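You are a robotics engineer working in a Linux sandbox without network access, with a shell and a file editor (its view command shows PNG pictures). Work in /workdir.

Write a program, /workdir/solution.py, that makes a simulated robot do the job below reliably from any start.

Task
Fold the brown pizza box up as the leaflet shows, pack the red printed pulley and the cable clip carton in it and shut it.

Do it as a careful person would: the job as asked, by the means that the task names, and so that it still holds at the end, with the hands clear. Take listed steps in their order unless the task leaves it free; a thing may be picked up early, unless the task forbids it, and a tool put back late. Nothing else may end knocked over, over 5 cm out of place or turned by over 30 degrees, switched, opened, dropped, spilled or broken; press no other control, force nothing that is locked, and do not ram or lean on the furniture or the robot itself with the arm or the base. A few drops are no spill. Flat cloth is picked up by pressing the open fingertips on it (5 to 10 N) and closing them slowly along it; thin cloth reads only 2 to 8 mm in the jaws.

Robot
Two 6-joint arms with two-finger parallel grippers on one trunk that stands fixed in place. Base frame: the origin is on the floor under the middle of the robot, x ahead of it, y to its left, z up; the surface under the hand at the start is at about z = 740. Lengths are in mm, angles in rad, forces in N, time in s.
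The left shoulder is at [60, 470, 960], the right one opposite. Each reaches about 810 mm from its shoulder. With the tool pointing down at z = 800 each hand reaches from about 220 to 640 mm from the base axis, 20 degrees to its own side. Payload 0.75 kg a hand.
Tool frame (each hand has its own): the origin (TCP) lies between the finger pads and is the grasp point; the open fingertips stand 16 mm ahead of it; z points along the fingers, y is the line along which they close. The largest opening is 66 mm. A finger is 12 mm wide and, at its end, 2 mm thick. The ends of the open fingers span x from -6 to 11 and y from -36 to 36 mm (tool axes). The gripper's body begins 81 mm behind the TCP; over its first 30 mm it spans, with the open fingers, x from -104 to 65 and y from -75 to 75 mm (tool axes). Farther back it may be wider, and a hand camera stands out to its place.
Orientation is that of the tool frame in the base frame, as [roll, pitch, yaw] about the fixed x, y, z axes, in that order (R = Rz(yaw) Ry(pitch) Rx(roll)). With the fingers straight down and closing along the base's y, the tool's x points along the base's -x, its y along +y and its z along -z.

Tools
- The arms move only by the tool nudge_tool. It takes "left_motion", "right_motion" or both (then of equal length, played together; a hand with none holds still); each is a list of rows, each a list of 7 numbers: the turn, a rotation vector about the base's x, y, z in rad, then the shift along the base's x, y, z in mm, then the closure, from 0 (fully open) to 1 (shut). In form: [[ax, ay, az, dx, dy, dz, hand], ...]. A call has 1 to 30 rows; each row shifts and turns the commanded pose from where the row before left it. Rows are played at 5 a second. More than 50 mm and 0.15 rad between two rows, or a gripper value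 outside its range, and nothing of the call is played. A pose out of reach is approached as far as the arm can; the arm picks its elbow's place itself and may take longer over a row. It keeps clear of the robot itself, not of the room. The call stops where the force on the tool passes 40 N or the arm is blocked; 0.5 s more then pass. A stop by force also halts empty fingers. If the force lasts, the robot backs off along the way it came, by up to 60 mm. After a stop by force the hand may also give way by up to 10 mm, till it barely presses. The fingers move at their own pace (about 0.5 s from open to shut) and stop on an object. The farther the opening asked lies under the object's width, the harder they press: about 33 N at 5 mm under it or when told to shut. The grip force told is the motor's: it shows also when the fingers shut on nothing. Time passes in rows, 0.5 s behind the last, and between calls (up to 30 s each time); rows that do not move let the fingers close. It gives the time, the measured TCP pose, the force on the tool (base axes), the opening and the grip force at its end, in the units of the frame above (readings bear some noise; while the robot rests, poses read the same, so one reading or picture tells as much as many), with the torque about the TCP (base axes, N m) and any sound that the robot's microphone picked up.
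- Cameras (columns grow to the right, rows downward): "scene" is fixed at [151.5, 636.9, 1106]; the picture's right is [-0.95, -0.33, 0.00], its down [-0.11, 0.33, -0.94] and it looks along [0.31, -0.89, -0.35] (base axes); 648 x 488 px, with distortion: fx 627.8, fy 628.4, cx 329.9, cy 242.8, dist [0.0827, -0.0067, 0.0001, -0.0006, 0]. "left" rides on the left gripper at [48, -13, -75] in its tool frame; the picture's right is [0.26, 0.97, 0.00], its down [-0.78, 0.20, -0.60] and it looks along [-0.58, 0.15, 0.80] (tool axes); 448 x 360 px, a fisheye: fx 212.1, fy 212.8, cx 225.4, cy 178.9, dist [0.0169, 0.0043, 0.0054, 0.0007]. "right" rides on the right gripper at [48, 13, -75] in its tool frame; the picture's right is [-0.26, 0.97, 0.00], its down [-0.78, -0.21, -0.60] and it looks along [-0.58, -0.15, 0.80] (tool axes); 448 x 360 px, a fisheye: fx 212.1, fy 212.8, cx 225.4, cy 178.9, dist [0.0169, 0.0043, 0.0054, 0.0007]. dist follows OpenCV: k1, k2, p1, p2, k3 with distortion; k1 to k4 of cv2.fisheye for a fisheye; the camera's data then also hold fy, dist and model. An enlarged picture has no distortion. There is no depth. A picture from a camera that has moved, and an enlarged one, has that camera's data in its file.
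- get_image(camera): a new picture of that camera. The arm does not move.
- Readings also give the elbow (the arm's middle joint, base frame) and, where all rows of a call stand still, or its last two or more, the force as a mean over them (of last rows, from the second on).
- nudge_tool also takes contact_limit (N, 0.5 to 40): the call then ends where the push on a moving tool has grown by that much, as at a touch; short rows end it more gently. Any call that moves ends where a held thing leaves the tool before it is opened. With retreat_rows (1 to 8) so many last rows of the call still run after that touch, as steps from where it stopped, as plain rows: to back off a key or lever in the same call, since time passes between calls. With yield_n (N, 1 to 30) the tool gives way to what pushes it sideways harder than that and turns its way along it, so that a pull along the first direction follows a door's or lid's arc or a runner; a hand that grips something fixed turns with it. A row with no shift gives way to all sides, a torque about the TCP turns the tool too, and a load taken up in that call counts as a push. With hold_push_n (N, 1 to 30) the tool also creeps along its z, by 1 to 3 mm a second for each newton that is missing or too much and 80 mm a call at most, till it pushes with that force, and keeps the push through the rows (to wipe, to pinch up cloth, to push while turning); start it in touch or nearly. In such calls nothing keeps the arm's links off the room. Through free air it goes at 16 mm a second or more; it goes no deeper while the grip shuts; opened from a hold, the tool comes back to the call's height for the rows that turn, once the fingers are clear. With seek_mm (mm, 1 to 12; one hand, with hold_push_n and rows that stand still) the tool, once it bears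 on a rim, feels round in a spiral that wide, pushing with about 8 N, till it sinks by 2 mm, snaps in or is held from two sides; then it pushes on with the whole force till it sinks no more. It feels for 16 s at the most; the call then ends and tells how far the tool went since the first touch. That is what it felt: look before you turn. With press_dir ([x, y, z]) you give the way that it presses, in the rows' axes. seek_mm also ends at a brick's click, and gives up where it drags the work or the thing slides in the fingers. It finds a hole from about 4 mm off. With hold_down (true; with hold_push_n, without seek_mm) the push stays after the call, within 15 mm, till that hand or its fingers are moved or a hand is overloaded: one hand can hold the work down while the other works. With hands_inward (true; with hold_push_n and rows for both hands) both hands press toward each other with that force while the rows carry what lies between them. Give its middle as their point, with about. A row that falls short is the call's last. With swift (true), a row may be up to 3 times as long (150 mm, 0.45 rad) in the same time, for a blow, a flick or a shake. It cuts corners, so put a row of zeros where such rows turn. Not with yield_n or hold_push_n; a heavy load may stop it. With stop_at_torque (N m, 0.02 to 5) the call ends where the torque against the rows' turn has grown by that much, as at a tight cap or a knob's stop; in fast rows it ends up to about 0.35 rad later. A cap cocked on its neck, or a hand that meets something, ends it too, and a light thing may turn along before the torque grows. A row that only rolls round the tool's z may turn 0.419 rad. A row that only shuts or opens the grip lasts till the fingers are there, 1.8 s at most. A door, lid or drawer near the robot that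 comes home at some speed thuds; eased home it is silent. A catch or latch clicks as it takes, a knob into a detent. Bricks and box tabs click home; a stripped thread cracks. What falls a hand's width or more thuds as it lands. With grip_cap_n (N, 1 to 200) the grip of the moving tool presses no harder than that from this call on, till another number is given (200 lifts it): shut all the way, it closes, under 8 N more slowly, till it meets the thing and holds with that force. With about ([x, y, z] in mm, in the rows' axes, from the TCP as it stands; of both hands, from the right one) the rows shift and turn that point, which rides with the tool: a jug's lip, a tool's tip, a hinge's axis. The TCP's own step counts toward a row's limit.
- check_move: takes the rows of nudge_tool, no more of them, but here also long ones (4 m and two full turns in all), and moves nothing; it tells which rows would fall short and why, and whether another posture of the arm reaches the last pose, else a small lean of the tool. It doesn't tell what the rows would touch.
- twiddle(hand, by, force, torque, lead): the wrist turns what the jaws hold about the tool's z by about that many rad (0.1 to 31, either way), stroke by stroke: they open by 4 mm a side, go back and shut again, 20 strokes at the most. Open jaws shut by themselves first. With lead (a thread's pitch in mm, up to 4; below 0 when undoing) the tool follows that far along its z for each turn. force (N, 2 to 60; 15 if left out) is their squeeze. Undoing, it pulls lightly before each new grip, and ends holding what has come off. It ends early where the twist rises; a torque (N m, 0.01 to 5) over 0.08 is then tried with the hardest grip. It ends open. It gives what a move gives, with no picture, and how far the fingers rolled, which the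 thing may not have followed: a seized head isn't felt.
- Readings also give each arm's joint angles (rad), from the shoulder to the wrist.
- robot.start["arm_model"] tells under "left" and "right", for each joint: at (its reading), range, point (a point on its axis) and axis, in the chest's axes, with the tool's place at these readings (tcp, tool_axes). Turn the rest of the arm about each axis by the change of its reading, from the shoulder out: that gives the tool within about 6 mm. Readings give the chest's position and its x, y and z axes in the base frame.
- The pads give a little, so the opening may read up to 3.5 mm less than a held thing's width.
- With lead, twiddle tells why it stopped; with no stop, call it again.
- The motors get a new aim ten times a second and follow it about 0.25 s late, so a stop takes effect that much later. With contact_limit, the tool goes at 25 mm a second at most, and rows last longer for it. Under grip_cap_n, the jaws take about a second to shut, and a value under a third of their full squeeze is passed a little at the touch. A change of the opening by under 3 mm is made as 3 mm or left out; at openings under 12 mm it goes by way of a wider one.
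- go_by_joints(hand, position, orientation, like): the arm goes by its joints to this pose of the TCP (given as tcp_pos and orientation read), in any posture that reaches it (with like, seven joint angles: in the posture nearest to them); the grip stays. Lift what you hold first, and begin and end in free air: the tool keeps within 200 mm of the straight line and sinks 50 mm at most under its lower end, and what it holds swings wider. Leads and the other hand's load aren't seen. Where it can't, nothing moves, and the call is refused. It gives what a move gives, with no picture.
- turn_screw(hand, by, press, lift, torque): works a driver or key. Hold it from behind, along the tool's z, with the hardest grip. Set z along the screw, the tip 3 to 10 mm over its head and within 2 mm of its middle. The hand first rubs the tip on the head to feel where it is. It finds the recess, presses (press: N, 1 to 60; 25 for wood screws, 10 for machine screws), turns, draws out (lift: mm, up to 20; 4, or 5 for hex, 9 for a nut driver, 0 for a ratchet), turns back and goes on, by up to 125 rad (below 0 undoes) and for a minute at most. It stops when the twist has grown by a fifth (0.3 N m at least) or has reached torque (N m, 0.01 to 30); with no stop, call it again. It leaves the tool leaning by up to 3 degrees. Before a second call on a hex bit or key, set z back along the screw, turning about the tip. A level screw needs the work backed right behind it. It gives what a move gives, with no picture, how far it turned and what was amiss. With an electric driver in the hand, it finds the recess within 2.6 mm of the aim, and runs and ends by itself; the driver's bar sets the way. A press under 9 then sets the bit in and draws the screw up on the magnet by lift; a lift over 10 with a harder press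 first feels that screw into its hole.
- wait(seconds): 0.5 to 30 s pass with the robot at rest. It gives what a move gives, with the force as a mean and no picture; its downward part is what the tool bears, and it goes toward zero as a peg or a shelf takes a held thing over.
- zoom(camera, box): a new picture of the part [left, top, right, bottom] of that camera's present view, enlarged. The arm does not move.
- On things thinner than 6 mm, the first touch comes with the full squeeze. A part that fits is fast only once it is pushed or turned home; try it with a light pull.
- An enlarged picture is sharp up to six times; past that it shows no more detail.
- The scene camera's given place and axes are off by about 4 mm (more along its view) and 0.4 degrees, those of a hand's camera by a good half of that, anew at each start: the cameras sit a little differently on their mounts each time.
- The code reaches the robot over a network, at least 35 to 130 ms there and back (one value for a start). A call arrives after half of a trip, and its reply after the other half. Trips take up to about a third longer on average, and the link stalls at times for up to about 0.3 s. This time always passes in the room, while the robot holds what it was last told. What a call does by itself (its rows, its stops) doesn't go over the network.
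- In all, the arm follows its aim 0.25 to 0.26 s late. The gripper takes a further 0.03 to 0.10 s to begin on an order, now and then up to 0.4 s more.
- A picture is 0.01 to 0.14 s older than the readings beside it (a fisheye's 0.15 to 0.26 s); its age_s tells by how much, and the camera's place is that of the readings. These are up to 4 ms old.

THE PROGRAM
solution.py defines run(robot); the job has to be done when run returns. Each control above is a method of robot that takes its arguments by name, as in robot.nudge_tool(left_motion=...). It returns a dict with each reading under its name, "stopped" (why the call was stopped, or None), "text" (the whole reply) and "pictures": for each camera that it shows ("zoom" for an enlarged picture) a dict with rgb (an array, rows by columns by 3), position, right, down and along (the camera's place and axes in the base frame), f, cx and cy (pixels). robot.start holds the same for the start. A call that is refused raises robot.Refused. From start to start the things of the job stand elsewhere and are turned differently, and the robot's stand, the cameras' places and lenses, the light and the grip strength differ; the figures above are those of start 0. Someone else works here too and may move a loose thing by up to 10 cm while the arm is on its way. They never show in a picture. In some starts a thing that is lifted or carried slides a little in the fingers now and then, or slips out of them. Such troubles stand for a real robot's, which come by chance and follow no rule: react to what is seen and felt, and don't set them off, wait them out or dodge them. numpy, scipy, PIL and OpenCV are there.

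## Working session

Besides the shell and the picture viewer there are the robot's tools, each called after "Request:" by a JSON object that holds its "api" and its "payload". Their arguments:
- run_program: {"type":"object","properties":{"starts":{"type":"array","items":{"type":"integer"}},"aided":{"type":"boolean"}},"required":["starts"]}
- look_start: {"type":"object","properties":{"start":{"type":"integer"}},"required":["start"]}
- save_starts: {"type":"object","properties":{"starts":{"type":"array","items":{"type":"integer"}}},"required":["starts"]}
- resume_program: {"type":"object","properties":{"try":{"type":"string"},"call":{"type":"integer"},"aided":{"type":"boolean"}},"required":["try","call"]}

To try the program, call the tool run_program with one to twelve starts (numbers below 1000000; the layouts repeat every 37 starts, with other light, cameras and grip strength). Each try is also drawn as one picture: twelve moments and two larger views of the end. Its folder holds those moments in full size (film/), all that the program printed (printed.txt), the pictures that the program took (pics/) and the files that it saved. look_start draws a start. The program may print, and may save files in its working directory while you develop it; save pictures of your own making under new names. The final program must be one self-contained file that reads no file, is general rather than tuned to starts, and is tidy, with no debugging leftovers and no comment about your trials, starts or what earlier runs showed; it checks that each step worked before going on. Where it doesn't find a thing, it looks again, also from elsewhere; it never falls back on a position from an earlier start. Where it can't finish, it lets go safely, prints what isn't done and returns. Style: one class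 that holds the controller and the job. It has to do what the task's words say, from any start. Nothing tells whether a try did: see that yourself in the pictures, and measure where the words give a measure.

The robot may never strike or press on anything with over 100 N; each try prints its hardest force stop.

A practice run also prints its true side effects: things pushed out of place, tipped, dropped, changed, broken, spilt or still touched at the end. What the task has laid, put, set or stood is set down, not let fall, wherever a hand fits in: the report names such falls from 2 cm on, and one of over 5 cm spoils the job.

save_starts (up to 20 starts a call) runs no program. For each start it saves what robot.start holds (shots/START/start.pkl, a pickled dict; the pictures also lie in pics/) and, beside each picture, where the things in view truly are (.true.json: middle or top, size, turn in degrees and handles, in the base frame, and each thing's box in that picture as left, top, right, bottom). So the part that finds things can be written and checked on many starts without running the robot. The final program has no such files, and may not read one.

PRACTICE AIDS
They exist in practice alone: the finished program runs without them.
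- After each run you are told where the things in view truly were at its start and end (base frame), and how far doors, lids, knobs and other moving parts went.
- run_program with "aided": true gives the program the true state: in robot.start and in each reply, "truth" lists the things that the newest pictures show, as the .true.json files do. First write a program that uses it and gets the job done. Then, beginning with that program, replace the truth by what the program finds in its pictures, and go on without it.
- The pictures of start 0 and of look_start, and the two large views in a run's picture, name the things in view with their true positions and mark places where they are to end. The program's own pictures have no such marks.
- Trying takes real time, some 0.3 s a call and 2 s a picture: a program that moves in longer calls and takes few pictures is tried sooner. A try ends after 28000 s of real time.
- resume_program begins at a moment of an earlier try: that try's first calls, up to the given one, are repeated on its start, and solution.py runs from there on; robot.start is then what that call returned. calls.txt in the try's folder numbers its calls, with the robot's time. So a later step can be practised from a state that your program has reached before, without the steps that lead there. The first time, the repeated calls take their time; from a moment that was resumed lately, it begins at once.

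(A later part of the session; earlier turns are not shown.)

```bash
cd /workdir/dev; cat p3_vision.py
```

```text
    # ------------------------------------------------------------------ seeing

    def start_estimate(self):
        self.state = np.zeros(47)
        hand = [0.006, 0.008, 0.008, 0.025, 0.025, 0.06] + [2.5] * 3 + [0.004] * 3
        self.spread = np.diag(np.array([1, 1, 1] + [0.05] * 14 + hand + hand + [1] * 6, float) ** 2)

    def joint_offsets(self, hand):
        return self.state[OFFSETS[hand]]

    def box_frame(self, state=None):
        x, y, yaw = (self.state if state is None else state)[:3]
        return frame(turn(EZ, yaw), (x, y, TABLE))

    def angle(self, panel):
        return self.state[CREASE[panel]]

    def loosen(self, indices, sigmas):
        """Admit that these numbers of the estimate may have changed."""
        indices = np.arange(len(self.state))[indices]
        self.spread[indices, indices] += np.square(sigmas)

    def expect(self, angles, sigma):
        """Take creases to stand at about these angles from now on."""
        for panel, angle in angles.items():
            index = CREASE[panel]
            self.spread[index], self.spread[:, index] = 0, 0
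            self.state[index], self.spread[index, index] = angle, sigma ** 2

    def folded(self, state=None, **angles):
        """For each panel, the transform from the flat blank to its place in the box frame."""
        state, poses = self.state if state is None else state, {"floor": np.eye(4)}
        for name, index in CREASE.items():
            parent, crease, axis, _ = PANELS[name]
            rotation, point = turn(axis, angles.get(name, state[index])), np.array([*crease, CARD / 2])
            poses[name] = poses[parent] @ frame(rotation, point - rotation @ point)
        return poses

    def picture(self, hand):
        """A picture of a hand's camera, with what the fits need of it."""
        shot = self.robot.get_image(camera=hand)["pictures"][hand]
        return self.prepared(hand, shot)

    def prepared(self, hand, shot):
        rgb = shot["rgb"].astype(np.float32) + 4
        bright = rgb.max(2)
        dark = (cv2.GaussianBlur(bright, (0, 0), 1) < 0.36 * np.percentile(bright, 80)).astype(np.uint8)
        dark = cv2.dilate(cv2.morphologyEx(dark, cv2.MORPH_OPEN, np.ones((5, 5))), np.ones((5, 5)))
        axes = Rotation.from_matrix(np.column_stack([shot["right"], shot["down"], shot["along"]])).as_matrix()
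        tool = self.read_pose(hand)
        return SimpleNamespace(
            hand=hand, lens=shot, rgb=rgb, tool=tool, mount=np.linalg.inv(tool) @ frame(axes, shot["position"]),
            jacobian=self.forward(hand, self.read_joints(hand))[1], width=self.opening(hand),
            brown=cv2.GaussianBlur(np.log(rgb[..., 0] / rgb[..., 2]), (0, 0), 0.8),
            light=cv2.GaussianBlur(np.log(rgb.mean(2)), (0, 0), 0.6), usable=(1 - dark).astype(np.float32))

    def camera(self, view, state=None):
        """The camera's true pose in the base frame."""
        state = self.state if state is None else state
        tool = nudged(view.tool, view.jacobian @ state[OFFSETS[view.hand]] + state[PLAY])
        return tool @ nudged(view.mount, state[MOUNT[view.hand]])

    def box_to_camera(self, view, state=None):
        return np.linalg.inv(self.camera(view, state)) @ self.box_frame(state)

    def in_camera(self, view, names, points, state):
        """Points of the flat blank, each on its named panel, in the camera's axes."""
        to_camera, placed = self.box_to_camera(view, state), np.empty_like(points)
        for name, pose in self.folded(state).items():
            placed[names == name] = carry(to_camera @ pose, points[names == name])
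        return placed

    def rings(self, state=None, heights=(0, CARD)):
        """The outlines of the panels' faces in the box frame."""
        return np.array([carry(pose, np.c_[RINGS[name], np.full(len(RINGS[name]), height)])
                         for name, pose in self.folded(state).items() for height in heights])

    def box_mask(self, view, state=None):
        """Where the box shows in the picture, by the estimate."""
        pixels = project(view.lens, carry(self.box_to_camera(view, state), self.rings(state)))
        return painted(view.brown.shape, pixels).astype(np.float32)

    def silhouette(self, view, state):
        """Points of the box's outline against its background: panel, point of the blank, pixel, normal."""
        names = np.concatenate([[name] * len(edges) for name, edges in EDGES.items()])
        points, tangents, outward = np.concatenate(list(EDGES.values())).transpose(1, 0, 2)

        def pixels_of(places):
            return project(view.lens, self.in_camera(view, names, places, state))

        pixels = pixels_of(points)
        normals = (pixels_of(points + tangents) - pixels)[:, ::-1] * (1, -1)
        long_enough = np.linalg.norm(normals, axis=1) > 0.15
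        normals /= np.linalg.norm(normals, axis=1)[:, None] + 1e-9
        mask = self.box_mask(view, state)
        normals *= np.where(sample(mask, (pixels + 5 * normals)[None])[0]
                            > sample(mask, (pixels - 5 * normals)[None])[0], -1, 1)[:, None]
        outer_face = np.sign(((pixels_of(points + EZ) - pixels) * normals).sum(1))
        points = points + np.outer(outer_face, EZ) * CARD / 2
        pixels = pixels_of(points)
        across = pixels[:, None] + normals[:, None] * np.array([-3, 2, 4])[:, None]
        inside, beside, beyond = sample(mask, across).T
        keep = (inside > 0.5) & (beside < 0.1) & (beyond < 0.1) & long_enough & (sample(view.usable, across).min(1) > 0.99)
        return names[keep], points[keep], pixels[keep], normals[keep]

    def fit(self, view, reaches, measure):
        """Refine the estimate on edges that measure(state, reach) finds; returns the share that fits."""
        self.spread[PLAY], self.spread[:, PLAY], self.state[PLAY] = 0, 0, 0
        self.loosen(PLAY, [0.5] * 3 + [0.003] * 3)
        prior, state, knowledge = self.state, self.state.copy(), np.linalg.inv(self.spread)
        steps = np.r_[[0.05] * 17, [1e-4] * 6 + [0.05] * 3 + [1e-4] * 3 + [1e-4] * 6 + [0.05] * 3 + [1e-4] * 3,
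                      [0.05] * 3 + [1e-4] * 3]
        active = np.r_[:17, OFFSETS[view.hand], MOUNT[view.hand], PLAY]
        for reach in reaches:
            residuals, expected = measure(state, reach)
            misfit = residuals(state)
            if len(misfit) < 12:
                return 0.0
            slopes = np.zeros((len(misfit), len(state)))
            for index in active:
                slopes[:, index] = (residuals(state + np.eye(len(state))[index] * steps[index]) - misfit) / steps[index]
            change = np.zeros(len(state))
            for _ in range(5):
                weights = 1 / (1 + ((misfit + slopes @ change) / (reach / 5)) ** 2) / max(1.0, reach / 4) ** 2
                normal = knowledge + slopes.T @ (slopes * weights[:, None])
                change = -np.linalg.solve(normal, slopes.T @ (weights * misfit) + knowledge @ (state - prior))
            state = state + change
        share = np.sum(np.abs(residuals(state)) < 1.2) / expected
        if share > GOOD_FIT:
            self.state, self.spread = state, np.linalg.inv(normal)
        return share

    def fit_box(self, view, reach=12):
        def measure(state, reach):
            names, points, pixels, normals = self.silhouette(view, state)
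            if not len(names):
                return lambda _: np.zeros(0), 1
            offsets, clear = strongest_step(view.brown, view.usable, pixels, normals, reach, 0.09, 1.0)
            edges = pixels + normals * offsets[:, None]
            return (lambda trial: ((project(view.lens, self.in_camera(view, names, points, trial)) - edges)
                                   * normals).sum(1)[clear]), len(names)

        self.loosen(OFFSETS[view.hand], [0.001, 0.0015, 0.0015, 0.004, 0.004, 0.006])
        return self.fit(view, [r for r in (28, 20, 12, 8, 5, 3) if r <= reach], measure)

    def gauge(self, view, panel, angles):
        """Of these angles, the one at which a panel's free edges lie on the picture's edges, and how well they do."""
        _, crease, axis, _ = PANELS[panel]
        edges = EDGES[panel][np.abs((EDGES[panel][:, 0, :2] - crease) @ np.cross(EZ, axis)[:2]) > 8]
        to_camera, scores = self.box_to_camera(view), []
        for angle in angles:
            pose = to_camera @ self.folded(**{panel: angle})[panel]
            pixels, ahead = (project(view.lens, carry(pose, points)) for points in (edges[:, 0], edges[:, 0] + edges[:, 1]))
            normals = (ahead - pixels)[:, ::-1] * (1, -1)
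            lengths = np.linalg.norm(normals, axis=1)
            line = pixels[:, None] + (normals / (lengths[:, None] + 1e-9))[:, None] * np.arange(-4, 4.1)[:, None]
            light, brown = sample(view.light, line), sample(view.brown, line)
            step = np.maximum(np.abs(light[:, 3:] - light[:, :-3]) / 0.25, np.abs(brown[:, 3:] - brown[:, :-3]) / 0.2)
            clear = np.clip(step * (1 - (np.arange(6) - 2.5) ** 2 / 25), 0, 1).max(1)
            scores.append(np.sum((clear - 0.45) * np.minimum(lengths, 1.5) * (sample(view.usable, line).min(1) > 0.99)))
        scores = np.array(scores) / len(edges)
        best = scores.argmax()
        near = (np.abs(angles - angles[best]) < 10) * np.clip(scores - 0.8 * scores[best], 0, None) + 1e-9 * (angles == angles[best])
        return np.average(angles, weights=near), scores[best]

    def fit_fingers(self, view):
        """Find the camera's place on its mount from the outline of the open fingers."""
        back, lines = np.arange(2, 34, 2.0), []
        for sign in (-1, 1):
            half, middle = view.width / 2, (4, sign * (view.width / 2 + 4), -4)
            for x, y, z in ((9 + 0.21 * back, half + 1.2 + 0.46 * back, 16 - back),
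                            (-1 - 0.385 * back, half + 0.083 * back, 16 - back),
                            (np.arange(1.0, 8), np.full(7, half), np.full(7, 16))):
                line = np.c_[x, sign * y, z]
                lines.append(np.stack([line, line + (line[1] - line[0]), np.tile(middle, (len(line), 1))]))
        lines = np.concatenate(lines, 1)

        def pixels_of(points, state):
            return project(view.lens, carry(np.linalg.inv(nudged(view.mount, state[MOUNT[view.hand]])), points))

        def measure(state, reach):
            pixels, ahead, inside = pixels_of(lines, state)
            normals = (ahead - pixels)[:, ::-1] * (1, -1)
            normals *= (np.sign(((pixels - inside) * normals).sum(1)) / np.linalg.norm(normals, axis=1))[:, None]
            level = cv2.GaussianBlur(view.rgb.mean(2), (0, 0), 0.6) / np.percentile(view.rgb.mean(2), 80)
            offsets, clear = strongest_step(-level, np.ones_like(level), pixels, normals, reach, 0.15)
            edges = pixels + normals * offsets[:, None]
            return (lambda trial: ((pixels_of(lines[0], trial) - edges) * normals).sum(1)[clear]), len(pixels)

        return self.fit(view, (12, 8, 5, 3), measure)

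    def from_above(self, view, image, height, low, high, cell):
        """An image laid out on a level plane: rows run along the base's x, columns along its y."""
        x, y = np.meshgrid(np.arange(low[0], high[0], cell), np.arange(low[1], high[1], cell), indexing="ij")
        plane = np.stack([x, y, np.full(x.shape, TABLE + height)], -1)
        return sample(image, project(view.lens, carry(np.linalg.inv(self.camera(view)), plane)))

    def table_tint(self, view):
        brown, seen = (self.from_above(view, image, 0, (260, -250), (640, 250), 5) for image in (view.brown, view.usable))
        return np.percentile(brown[seen > 0.99], 15) if (seen > 0.99).any() else np.median(view.brown)

    def coverage(self, views):
        """A function that tells how well the box at a place, folded as the estimate has it, covers what looks like card."""
        rings, laid_out = self.rings(heights=(0,))[:, ::2], []
        for view in views:
            tint = view.brown - self.table_tint(view)
            evidence = np.clip((tint - 0.2) / 0.1, -1, 1) * view.usable * np.where(tint > 1, -1, 1)
            laid_out.append((view.lens, np.linalg.inv(self.camera(view)), np.ascontiguousarray(evidence[::4, ::4])))
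        card = sum(evidence.clip(0).sum() for _, _, evidence in laid_out) + 1

        def score(place):
            box = self.box_frame(place)
            return sum(evidence[painted(evidence.shape, project(lens, carry(to_camera @ box, rings)) / 4) > 0].sum()
                       for lens, to_camera, evidence in laid_out) / card

        return score

    def find_box(self, views, yaws):
        """Search the table for the box at about these yaws, and let the estimate start from the best place."""
        covered = self.coverage(views)

        def score(place):
            return covered(place) if min(yaws) - 15 < place[2] < max(yaws) + 15 else -np.inf

        grid = sorted(product(range(260, 541, 40), range(-200, 281, 40), yaws), key=score)
        self.state[:3] = max((climb(score, place, np.ones(3), (16, 8, 4, 2)) for place in grid[-6:]), key=score)
        self.loosen(slice(0, 3), [40, 40, 10])

    def measure_room(self, views):
        """Where the table's orange edging runs near the robot and to the left, and the caddy stands to the right."""
        low, high, orange, teal = np.array([150, -600]), np.array([620, 560]), 0, 0
        for view in views:
            red, green, blue = np.log(view.rgb).transpose(2, 0, 1)
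            edging = (view.brown - self.table_tint(view) > 0.6) & (red - green < 0.6)
            caddy = (green - red > 0.5) & (green - blue > -0.3)
            orange = np.maximum(orange, self.from_above(view, edging * view.usable, 0, low, high, 2))
            teal = np.maximum(teal, self.from_above(view, caddy * view.usable, 0, low, high, 2))
        x, y = np.arange(low[0], high[0], 2), np.arange(low[1], high[1], 2)
        near = x[((orange[:, abs(y) < 350] > 0.5).sum(1) > 12) & (x < 320)]
        left = y[((orange[x > 320] > 0.5).sum(0) > 12) & (y > 100)]
        right = y[((teal > 0.5).sum(0) > 12) & (y < -150)]
        return SimpleNamespace(near=near.max(initial=200), left=left.min(initial=450), right=right.max(initial=-500))

    def look(self, hand, reach=12):
        """Take a picture and bring the estimate up to date with it."""
        view = self.picture(hand)
        self.loosen(slice(0, 3), [2, 2, 0.7])
        if self.fit_box(view, reach) <= GOOD_FIT:
            raise Trouble("the box does not look as expected")
        return view

    def judge(self, views, guesses, yaws=()):
        """Adopt the guess of crease angles that fits the pictures best and return its index. With yaws, search anew."""
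        before, outcomes = (self.state, self.spread), []
        for guess in guesses:
            self.state, self.spread = before[0].copy(), before[1].copy()
            self.expect(guess, 8)
            self.loosen(slice(0, 3), [3, 3, 1.5])
            if len(yaws):
                self.find_box(views, yaws)
            shares = [self.fit_box(view, 28 if len(yaws) else 20) for view in views]
            strayed = max((abs(self.angle(panel) - angle) for panel, angle in guess.items()), default=0)
            merit = np.mean(shares) + 2 * self.coverage(views)(self.state[:3]) - (strayed / 50) ** 2
            outcomes.append((max(shares) > GOOD_FIT, merit, self.state, self.spread))
        best = max(range(len(outcomes)), key=lambda index: outcomes[index][:2])
        if not outcomes[best][0]:
            self.state, self.spread = before
            raise Trouble("the box does not look as expected")
        self.state, self.spread = outcomes[best][2:]
        return best

    def read_crease(self, view, panel, low, high):
        """A crease's angle, measured anew if the picture shows the panel's edges clearly."""
        angle, clarity = self.gauge(view, panel, np.arange(low, high, 2.0))
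        if clarity > 0.22:
            self.expect({panel: angle}, 3)
        return self.angle(panel)

    def find_item(self, view, name, floor=0.0):
        """The best match for a thing to pack in this picture: its quality, and x, y and yaw in the base frame."""
        item, top = ITEMS[name], floor + ITEM_HEIGHT
        balanced = view.rgb / np.median(view.rgb[view.rgb[..., 2] >= np.percentile(view.rgb[..., 2], 85)], 0)
        tint = np.log(balanced[..., item.channel] / np.delete(balanced, item.channel, 2).max(2))
        colour = np.clip((cv2.GaussianBlur(tint, (0, 0), 0.7) - item.levels[0]) / np.ptp(item.levels), 0, 1)
        colour = colour * (balanced.max(2) > 0.2)
        evidence = (colour - (1 - colour) * view.usable).astype(np.float32)
        low, eye = np.array([200, -420]), self.camera(view)[:3, 3]
        blobs = cv2.connectedComponentsWithStats((self.from_above(view, evidence, top, low, (780, self.room.left), 2) > 0.2).astype(np.uint8))
        best = (0.0, None)
        for area, middle in zip(blobs[2][1:, cv2.CC_STAT_AREA] * 4, blobs[3][1:, ::-1] * 2 + low):
            if not 300 < area < 7000:
                continue
            corner = middle - 90
            patch = cv2.morphologyEx(self.from_above(view, evidence, top, corner, corner + 179.5, 1), cv2.MORPH_CLOSE, np.ones((5, 5)))

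            def mask_at(place):
                def drawn(outline, depth=0.0):
                    points = np.array(outline) @ turn(EZ, place[2])[:2, :2].T + place[:2]
                    points = points + (eye[:2] - points) * depth / (eye[2] - TABLE - top + depth)
                    return np.round((points - corner)[:, ::-1] * 16).astype(np.int32)

                mask = np.zeros(patch.shape, np.uint8)
                cv2.fillConvexPoly(mask, cv2.convexHull(np.r_[drawn(item.outline), drawn(item.outline, ITEM_HEIGHT)]), 1, shift=4)
                if item.plain:
                    cv2.fillConvexPoly(mask, drawn(item.plain), 0, shift=4)
                return mask > 0

            def score(place):
                return patch[mask_at(place)].sum()

            starts = [np.r_[middle - turn(EZ, yaw)[:2, 0] * 7, yaw] for yaw in range(0, 360, 30)] if item.plain else [np.r_[middle, 0]]
            steps = np.array([1, 1, 1.5 if item.plain else 0])
            place = max((climb(score, start, steps, (8, 4)) for start in starts), key=score)
            place = climb(score, place, steps, (2, 1, 0.5))
            mask = mask_at(place)
            around = (cv2.dilate(mask.astype(np.uint8), np.ones((25, 25))) > 0) & ~mask
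            quality = np.clip(patch[mask], 0, 1).sum() / (mask.sum() + ((patch[around] + 1) / 2).sum())
            best = max(best, (quality, place), key=lambda found: found[0])
        return best
```

```bash
cd /workdir/dev; cat p4_job.py p5_pack.py
```

```text
    # ------------------------------------------------------------------ folding

    def hold(self, hand, point, rotation):
        """Press the card onto the table with a shut hand."""
        self.move({hand: [self.aim((*point, z), rotation) for z in (75, 14)]}, free=True)
        self.touch_down(hand, CARD, 16)
        self.bearing = -16 * EZ
        for force in (HOLD + 6, HOLD):
            self.bearing = self.bearing + self.box_frame()[:3, :3].T @ self.force(hand) - force * EZ
            self.move({hand: [self.shifted(hand, push=self.bearing)] * 4})

    def let_go(self, hand):
        self.move({hand: [self.shifted(hand), self.shifted(hand, (0, 0, 75))]})

    def leaning(self, hand, places, yaw=-90, least=10):
        """An attitude in the base frame that leans toward the shoulder as far as it takes to reach these places."""
        ways = self.arms[hand].points[0][:2] - np.array(places)[:, :2]
        way = ways[np.linalg.norm(ways, axis=1).argmax()]
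        lean = max(least, np.degrees(np.arcsin(np.clip((np.linalg.norm(way) - 550) / 216, 0, 0.62))))
        way = unit(way) if lean > least else unit(way * (0, 1))
        return turn(np.cross(EZ, (*way, 0)), lean) @ attitude(yaw)

    def drag(self, target, spots):
        """Slide the box to x, y and yaw under both hands, which bear on these spots of it."""
        start = self.state[:3].copy()
        distance = np.linalg.norm((target - start) * (1, 1, 3))
        stages = [self.box_frame(place) for place in np.linspace(start, target, int(distance / 12) + 2)]
        paths = {hand: np.array([carry(stage, (*spot, 0)) - TABLE * EZ for stage in stages]) for hand, spot in spots.items()}
        rotations = {hand: self.leaning(hand, path, least=15) for hand, path in paths.items()}
        self.move({hand: [self.aim(path[0] + z * EZ, rotations[hand], base=GROUND) for z in (90, 16)]
                   for hand, path in paths.items()}, free=True)
        tracks = {}
        for hand, path in paths.items():
            self.touch_down(hand, CARD, 7)
            offset = self.arms[hand].goal[:3, 3] - self.aim(path[0], rotations[hand], base=GROUND).pose[:3, 3]
            pull = 2.5 * (path[-1] - path[0]) / max(np.linalg.norm(path[-1] - path[0]), 10)
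            tracks[hand] = [self.aim(point + offset, rotations[hand], push=pull - 7 * EZ, base=GROUND) for point in (*path[1:], path[-1])]
            tracks[hand] += [self.aim(path[-1] + offset + z * EZ, rotations[hand], push=-down * EZ, base=GROUND)
                             for z, down in ((0, 5), (0, 5), (6, 0), (40, 0))]
        self.move(tracks)
        self.state[:3] = target

    def hook(self, panel, hand, level, rotation):
        """The geometry of catching a panel's free edge with one open finger."""
        _, crease, axis, outline = PANELS[panel]
        out = np.cross(EZ, axis)
        root = np.array([*crease, 0]) * np.abs(out) + level * np.abs(axis)
        finger = np.sign(rotation[:, 1] @ out)

        def at(reach, z, inward=0.0, down=0.0, stride=45.0, width=SPAN):
            return self.aim(root + reach * out + z * EZ, rotation, width, finger, stride, -inward * out - down * EZ)

        def brace(force):
            return self.shifted(OTHER[hand], push=force * out + self.bearing)

        return at, brace, (np.array(outline) @ out[:2]).max() - root @ out, finger

    def crack(self, panel, hand, level, rotation):
        """Shove a flat panel's edge and raise it till its crease gives, so that it stays a little off the table."""
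        at, brace, length, finger = self.hook(panel, hand, level, rotation)
        self.move({hand: [at(length - 8, 75), at(length - 8, 20)]}, free=True)
        self.look(hand)
        clearing = [at(length - 8, 11), at(length + 22, 10, stride=8)] if panel.startswith("far") else []
        self.move({hand: clearing + [at(length + 5, 10)]}, free=True)
        ground = self.touch_down(hand, 0, 9, finger)
        self.move({hand: [at(length, ground, SHOVE * share, 6) for share in (0.2, 0.4)]})
        down = np.clip(15 - self.force(hand)[2], 0, 10)
        self.move({hand: [at(length, ground, SHOVE * share, down) for share in (0.7, 1)],
                   OTHER[hand]: [brace(SHOVE * share) for share in (0.35, 0.56)]})
        start, goal, height = self.tip(hand, finger), 0.0, 0.0
        for step in range(7):
            goal += np.clip(0.6 * (0.39 * length - height), 2.5, 8) if step else 0.36 * length
            self.move({hand: [at(np.sqrt(length ** 2 - height ** 2) - 2, ground + goal, SHOVE, 0, 2.5)]})
            tip = self.tip(hand, finger)
            height = tip[2] - start[2]
            if height > 0.33 * length or np.linalg.norm((tip - start)[:2]) > 12:
                break
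        peak = np.arcsin(np.clip(height / length, 0, 0.9))
        easing = ((0.3, 1), (0.5, 0.9), (0.7, 0.7), (0.85, 0.5), (0.9, 0.3), (0.9, 0.1))
        self.move({hand: [at(length * np.cos(peak * (1 - back)), ground + length * np.sin(peak * (1 - back)), share * SHOVE)
                          for back, share in easing] + [at(length + 7, ground + 4)],
                   OTHER[hand]: [brace(0.56 * SHOVE * share) for _, share in easing] + [brace(0)]})
        self.expect({panel: 4}, 3)

    def bend(self, panel, hand, level, rotation, peak, dwell=0):
        """Reach under a panel's raised edge with one open finger and bend it over to the peak angle."""
        at, brace, length, finger = self.hook(panel, hand, level, rotation)
        first = np.radians(self.angle(panel))
        edge, ground = length * np.cos(first), max(length * np.sin(first) - 10, 0)
        above = [at(edge + 10, 75)] if self.tip(hand)[2] > 50 else []
        self.move({hand: above + [at(edge + 7, max(ground, 10))]}, free=True)
        ground = self.touch_down(hand, 0, 4, finger) if ground < 4 else ground
        reserve = length * np.sin(first) - ground
        self.move({hand: [at(edge, ground, force, 2) for force in (3, 6)]})
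        angles = np.linspace(first, np.radians(70), 14)
        forces = np.interp(angles - first, np.radians([0, 15, 35, 55]), [8, 13, 11, 6])
        self.move({hand: [at(length * np.cos(a) - 1, length * np.sin(a) - reserve, force) for a, force in zip(angles, forces)],
                   OTHER[hand]: [brace(0.5 * force) for force in forces]})
        radius = length - 10
        angles = np.radians(np.linspace(75, peak, 8))
        self.move({hand: [at(radius * np.cos(a) + 1.3 * np.sin(a), 1.3 + radius * np.sin(a) - 1.3 * np.cos(a),
                             5 * np.sin(a), -5 * np.cos(a), width=30) for a in angles],
                   OTHER[hand]: [brace(0)]})
        self.dwell(dwell)
        self.move({hand: [at(0, length, width=30), at(30, length + 12, width=30), at(34, length + 40, width=30)]})

    def behind(self, panel, point, angle, rotation, depth, force=0.0, width=0.0, finger=0, **others):
        """A waypoint at which a finger (0: both, shut), reaching this deep behind a panel, holds it at an angle."""
        pose = self.folded(**{panel: angle}, **others)[panel]
        normal = pose[:3, 2]
        corners = [(x, side * y, -back) for back in (0, depth) for x in (-5 - 0.385 * back, 5 + 0.21 * back)
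                   for y in (0.083 * back, 1.2 + 0.46 * back) for side in ([finger] if finger else (-1, 1))]
        standoff = (corners @ rotation.T @ normal).max()
        return self.aim(carry(pose, (*point, -standoff)), rotation, width, finger, push=force * normal)

    def sweep_ear(self, ear, hand, rotation, peak, dwell=4):
        """Push a standing ear inward about its crease, low down so that its wall stays upright."""
        point = np.sign(PANELS[ear][3][0]) * (93, 128)
        finger = np.sign(rotation[0, 1] * point[0])

        def at(angle, force=0.0, width=30):
            return self.behind(ear, point, angle, rotation, 30, force, width, finger)

        start = at(self.angle(ear) - 26, width=48)
        self.move({hand: [raised(start, 60), raised(start, 12)]}, free=True)
        self.move({hand: [at(angle, 1) for angle in np.linspace(self.angle(ear) - 10, peak, 14)]})
        self.dwell(dwell)
        self.move({hand: [at(peak - 30), at(peak - 60), raised(at(peak - 65), 60)]})
        self.expect({ear: 0.59 * peak}, 6)

    def dwell(self, seconds):
        """Keep a fold held, so that the card sets."""
        for start in range(0, seconds, 30):
            self.reading = self.robot.wait(seconds=min(30, seconds - start))

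    def check_grip(self, hand, width, thing):
        if not max(0.8, width - 4) < self.opening(hand) < width + 4:
            raise Trouble(f"the {hand} hand has no proper hold of {thing}")

    def grip_wall(self, hand, level, rotation):
        """Take the near wall between the fingers from above."""
        self.move({hand: [self.aim((-88, level, z), rotation, SPAN) for z in (85, 50)]}, free=True)
        self.move({hand: [self.aim((-88, level, 22), rotation, SPAN)]}, free=True)
        self.move({hand: [self.aim((x, level, 22), rotation, width) for x, width in ((-86, 40), (-83, 20), (-81.5, 0), (-81.5, 0))]})
        self.check_grip(hand, CARD, "the near wall")

    def on_inner(self, x, angles, rotation, width, side, force, reach=178, stride=45.0):
        """A waypoint at which one fingertip bears on the back of the inner wall."""
        pose = self.folded(front=angles[0], rim=angles[1], inner=angles[2])["inner"]
        return self.aim(carry(pose, (x, reach, 0)), rotation, width, side * np.sign(rotation[1, 1]), stride, force * pose[:3, 2])

    def raise_front(self, place):
        grip, lean, x = attitude(-90, 0, -25), attitude(0, 0, 33), -44
        finger = np.sign(lean[1, 1])
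        self.move({"right": [self.aim((-81.5, 0, 50), grip, stride=8),
                             self.aim((-81.5, 0, 50), grip, stride=12, base=self.box_frame(place))]})
        self.state[:3] = place
        self.move({"right": [self.aim((-81.5, 0, 50), grip)],
                   "left": [self.aim((x, 205, z), lean, 44, finger) for z in (90, 18)]}, free=True)
        self.move({"left": [self.aim((x, 202, 11), lean, 44, finger)]}, free=True)
        ground = self.touch_down("left", 0, 3, finger)
        self.move({"left": [self.aim((x, y, ground + 3.5), lean, 44, finger, 5) for y in (200, 178)]})
        self.move({"right": [self.aim((-81.5, 0, 22), grip, stride=5)] + [self.aim((-81.5, 0, 22), grip, push=-15 * EZ)] * 2})
        track = []
        for front in range(10, 91, 3):
            give = np.interp(front, [0, 20, 45], [0, 20, 12])
            pose = self.folded(front=front, rim=0.6 * give, inner=0.45 * give)["inner"]
            slope = np.radians(max(52, front + 1.05 * give))
            tip = carry(pose, (x, 192, 0)) - np.interp(front, [10, 40], [18, 14]) * np.array([0, np.cos(slope), np.sin(slope)])
            push = np.interp(front, [10, 20, 60], [2.5, 4.5, 3]) * (turn(EX, front + 10) @ EZ)
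            track.append(self.aim(tip + ground * EZ, lean, 44, finger, push=push))
        self.move({"left": track})

    def slide_box(self, place):
        """Take the box by its front wall and slide it to x, y and yaw."""
        grip, start = attitude(0, -12), self.state[:3].copy()
        self.move({"left": [self.aim((0, 83, z), grip, 40) for z in (100, 62)]}, free=True)
        self.move({"left": [self.aim((0, 83, 24), grip, 40)] * 3 + [self.aim((0, 83, 24), grip)] * 2})
        self.check_grip("left", 9, "the front wall")
        count = int(np.linalg.norm((place - start) * (1, 1, 3)) / 20) + 2
        stages = [self.box_frame(stage) for stage in np.linspace(start, place, count)]
        self.move({"left": [self.aim((0, 83, 27), grip, base=stage) for stage in stages]
                   + [self.aim((0, 83, 23), grip, base=stages[-1])]})
        self.state[:3] = place
        self.move({"left": [self.aim((0, 83, 23), grip, 30)] * 2 + [self.aim((0, 83, 75), grip, 30)]})

    def on_lid(self, back, lid, point, rotation, width=0.0, side=0, force=0.0, along=0.0, off=0.0):
        """A waypoint at which a fingertip bears on the lid's outside, at X and a distance from its crease."""
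        pose = self.folded(back=back, lid=lid)["lid"]
        return self.aim(carry(pose, (point[0], -135.7 - point[1], -off)), rotation, width, side * np.sign(rotation[1, 1]),
                        push=pose[:3, :3] @ (0, along, force))

    def against(self, panel, point, rotation, width=0.0, side=0, force=0.0, off=0.0, stride=45.0, **angles):
        """A waypoint at which a fingertip (the one toward side * Y) bears on a panel's outside at these crease angles."""
        pose = self.folded(**angles)[panel]
        return self.aim(carry(pose, (*point, -off)), rotation, width, side * np.sign(rotation[1, 1]), stride, force * pose[:3, 2])

    def raise_back(self):
        """Lift the lid by its flap, pulling it taut so that the back wall's crease gives, then push the wall upright."""
        def on_flap(back, lid, flap, width=0.0, pull=0.0, depth=26):
            poses = self.folded(back=back, lid=lid, flap=flap)
            return self.aim(carry(poses["flap"], (0, -339 + depth, CARD / 2)), attitude(0, 0, back + lid + flap - 90), width,
                            push=poses["lid"][:3, :3] @ (0, -pull, 0.25 * pull))

        flap = self.angle("flap") + 5
        self.move({"right": [on_flap(0, 0, flap, 30, depth=depth) for depth in (-40, -8)]}, free=True)
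        self.move({"right": [on_flap(0, 0, flap, 30)] * 3 + [on_flap(0, 0, flap)] * 2})
        self.check_grip("right", CARD, "the flap")
        lifts = np.arange(2, 52, 4)
        self.move({"right": [on_flap(lift - lid, lid, flap - lift / 3, pull=pull) for lift, lid, pull
                             in zip(lifts, np.interp(lifts, [0, 25, 50], [0, 10, 5]), np.interp(lifts, [0, 14, 38, 50], [0, 9, 9, 3]))]})
        self.dwell(3)

        def under(back, lid, force=0.0, reach=151):
            return self.against("lid", (0, -135.7 - reach), attitude(0, 0, -45 - back / 9), SPAN, -1, force, back=back, lid=lid)

        self.move({"right": [on_flap(back, 1, flap - back / 3) for back in (36, 26, 16)] + [on_flap(16, 1, flap - 12, SPAN)] * 3
                   + [under(4, 0)]})
        self.move({"right": [under(back, 8, 1) for back in range(6, 91, 7)] + [under(90, lid, 2) for lid in (14, 20, 26, 32)]})
        self.dwell(8)
        self.move({"right": [under(back, lid) for back, lid in ((90, 15), (75, 12), (60, 12), (45, 10))]
                   + [under(45, 10, reach=175), under(45, 5, reach=225)]})

    def astride(self, lid, flap, reach=27, force=0.0, off=0.0):
        """A waypoint with one fingertip on the lid and the other on its flap, this far from the crease, pushing it in."""
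        poses = self.folded(back=89, lid=lid, flap=flap)
        top, front = carry(poses["lid"], (0, -278, 0)), carry(poses["flap"], (0, -298.7 - reach, -off))
        _, ahead, up = front - top
        return self.aim((top + front) / 2, attitude(0, 0, np.degrees(np.arctan2(-up, ahead))), np.hypot(ahead, up),
                        push=poses["lid"][:3, :3] @ (0, force, 0))

    # ------------------------------------------------------------------ packing

    def park(self, hand, x=510, y=190, z=160, lean=20):
        """Hold a hand over its own side of the table, with its camera toward the middle."""
        side = OUTWARD[hand]
        self.move({hand: [self.aim((x, side * y, z), attitude(-90 * side, -lean, 0.5 * side * lean), SPAN, base=GROUND)]}, free=True)

    def search(self, name):
        """Look for a thing from one place after another."""
        for place in ((), (570, 220, 170, 25), (440, 140, 190, 6), (360, 140, 190, 6), (540, 310, 190, 10)):
            found = []
            for hand in HANDS:
                self.park(hand, *place)
                found.append(self.find_item(self.picture(hand), name))
            quality, place = max(found, key=lambda match: match[0])
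            if quality > 0.5:
                return place
        raise Trouble(f"the {name} is nowhere to be seen")

    def close_look(self, name, hand, place, rotation):
        """Hover near a thing and find it anew; None if it is not there."""
        hover = self.aim(rotation @ (22, 0, -60) + (*place[:2], ITEM_HEIGHT), rotation, SPAN, base=GROUND)
        self.move({hand: [raised(hover, 45), hover]}, free=True)
        quality, seen = self.find_item(self.picture(hand), name)
        return seen if quality > 0.55 and np.linalg.norm(seen[:2] - place[:2]) < 40 else None

    def draw_near(self, name, hand, place):
        """Press on a thing and slide it to where the hand can take it from straight above."""
        way = place[:2] - self.arms[hand].points[0][:2]
        lean = np.degrees(np.arcsin(np.clip((np.linalg.norm(way) - 560) / 216, 0.1, 0.75)))
        rotation = turn(EZ, np.degrees(np.arctan2(way[1], way[0]))) @ attitude(0, -lean)
        place = self.close_look(name, hand, place, rotation)
        if place is None:
            return None
        target = np.array([512, OUTWARD[hand] * max(140, OUTWARD[hand] * place[1])])
        self.move({hand: [self.aim((*place[:2], z), rotation, base=GROUND) for z in (50, ITEM_HEIGHT + 10)]}, free=True)
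        height = self.touch_down(hand, ITEM_HEIGHT, 6)
        pull = np.r_[2 * unit(target - place[:2]), -6]
        self.move({hand: [self.aim((*target, height), rotation, stride=12, push=pull, base=GROUND)]
                   + [self.aim((*target, height + z), rotation, push=-down * EZ, base=GROUND) for z, down in ((0, 4), (6, 0), (60, 0))]})
        return np.r_[target, place[2]]

    def put_in(self, name, hand, place):
        """Take a thing from straight above and set it down on the box's floor; tells whether it is seen there."""
        item = ITEMS[name]
        for _ in range(2):
            place = self.close_look(name, hand, place, attitude(place[2] % 180 - 90 if item.plain else 0))
            if place is None:
                return False
        grip, inside = attitude(place[2] % 180 - 90 if item.plain else 0), attitude(90)

        def at(z, width, stride=45.0):
            return self.aim((*place[:2], z), grip, width, stride=stride, base=GROUND)

        self.move({hand: [at(45, SPAN), at(28, SPAN)]}, free=True)
        self.move({hand: [at(5, SPAN, 8)] * 3}, free=True)
        self.move({hand: [at(5, 0)] * 6}, grip_cap_n=20)
        self.check_grip(hand, item.width, "the " + name)
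        width = self.opening(hand)
        self.move({hand: [at(20, 0, 8), at(75, 0, 20), self.aim((0, item.slot, 75), inside, stride=25)]}, free=True)
        self.move({hand: [self.aim((0, item.slot, 18), inside, stride=15)]}, free=True)
        self.move({hand: [self.aim((0, item.slot, 3 + CARD), inside, stride=4, push=-2 * EZ)] * 2})
        self.move({hand: [self.shifted(hand, width=width + 14)] * 3 + [self.shifted(hand, (0, 0, 100), width + 14, 20),
                                                                     self.aim((0, item.slot + 15, 110), inside, SPAN)]},
                  free=True, grip_cap_n=200)
        quality, place = self.find_item(self.picture(hand), name, CARD)
        self.park(hand)
        return quality > 0.4 and np.abs(carry(np.linalg.inv(self.box_frame()), (*place[:2], 0))[:2]).max() < 62
```

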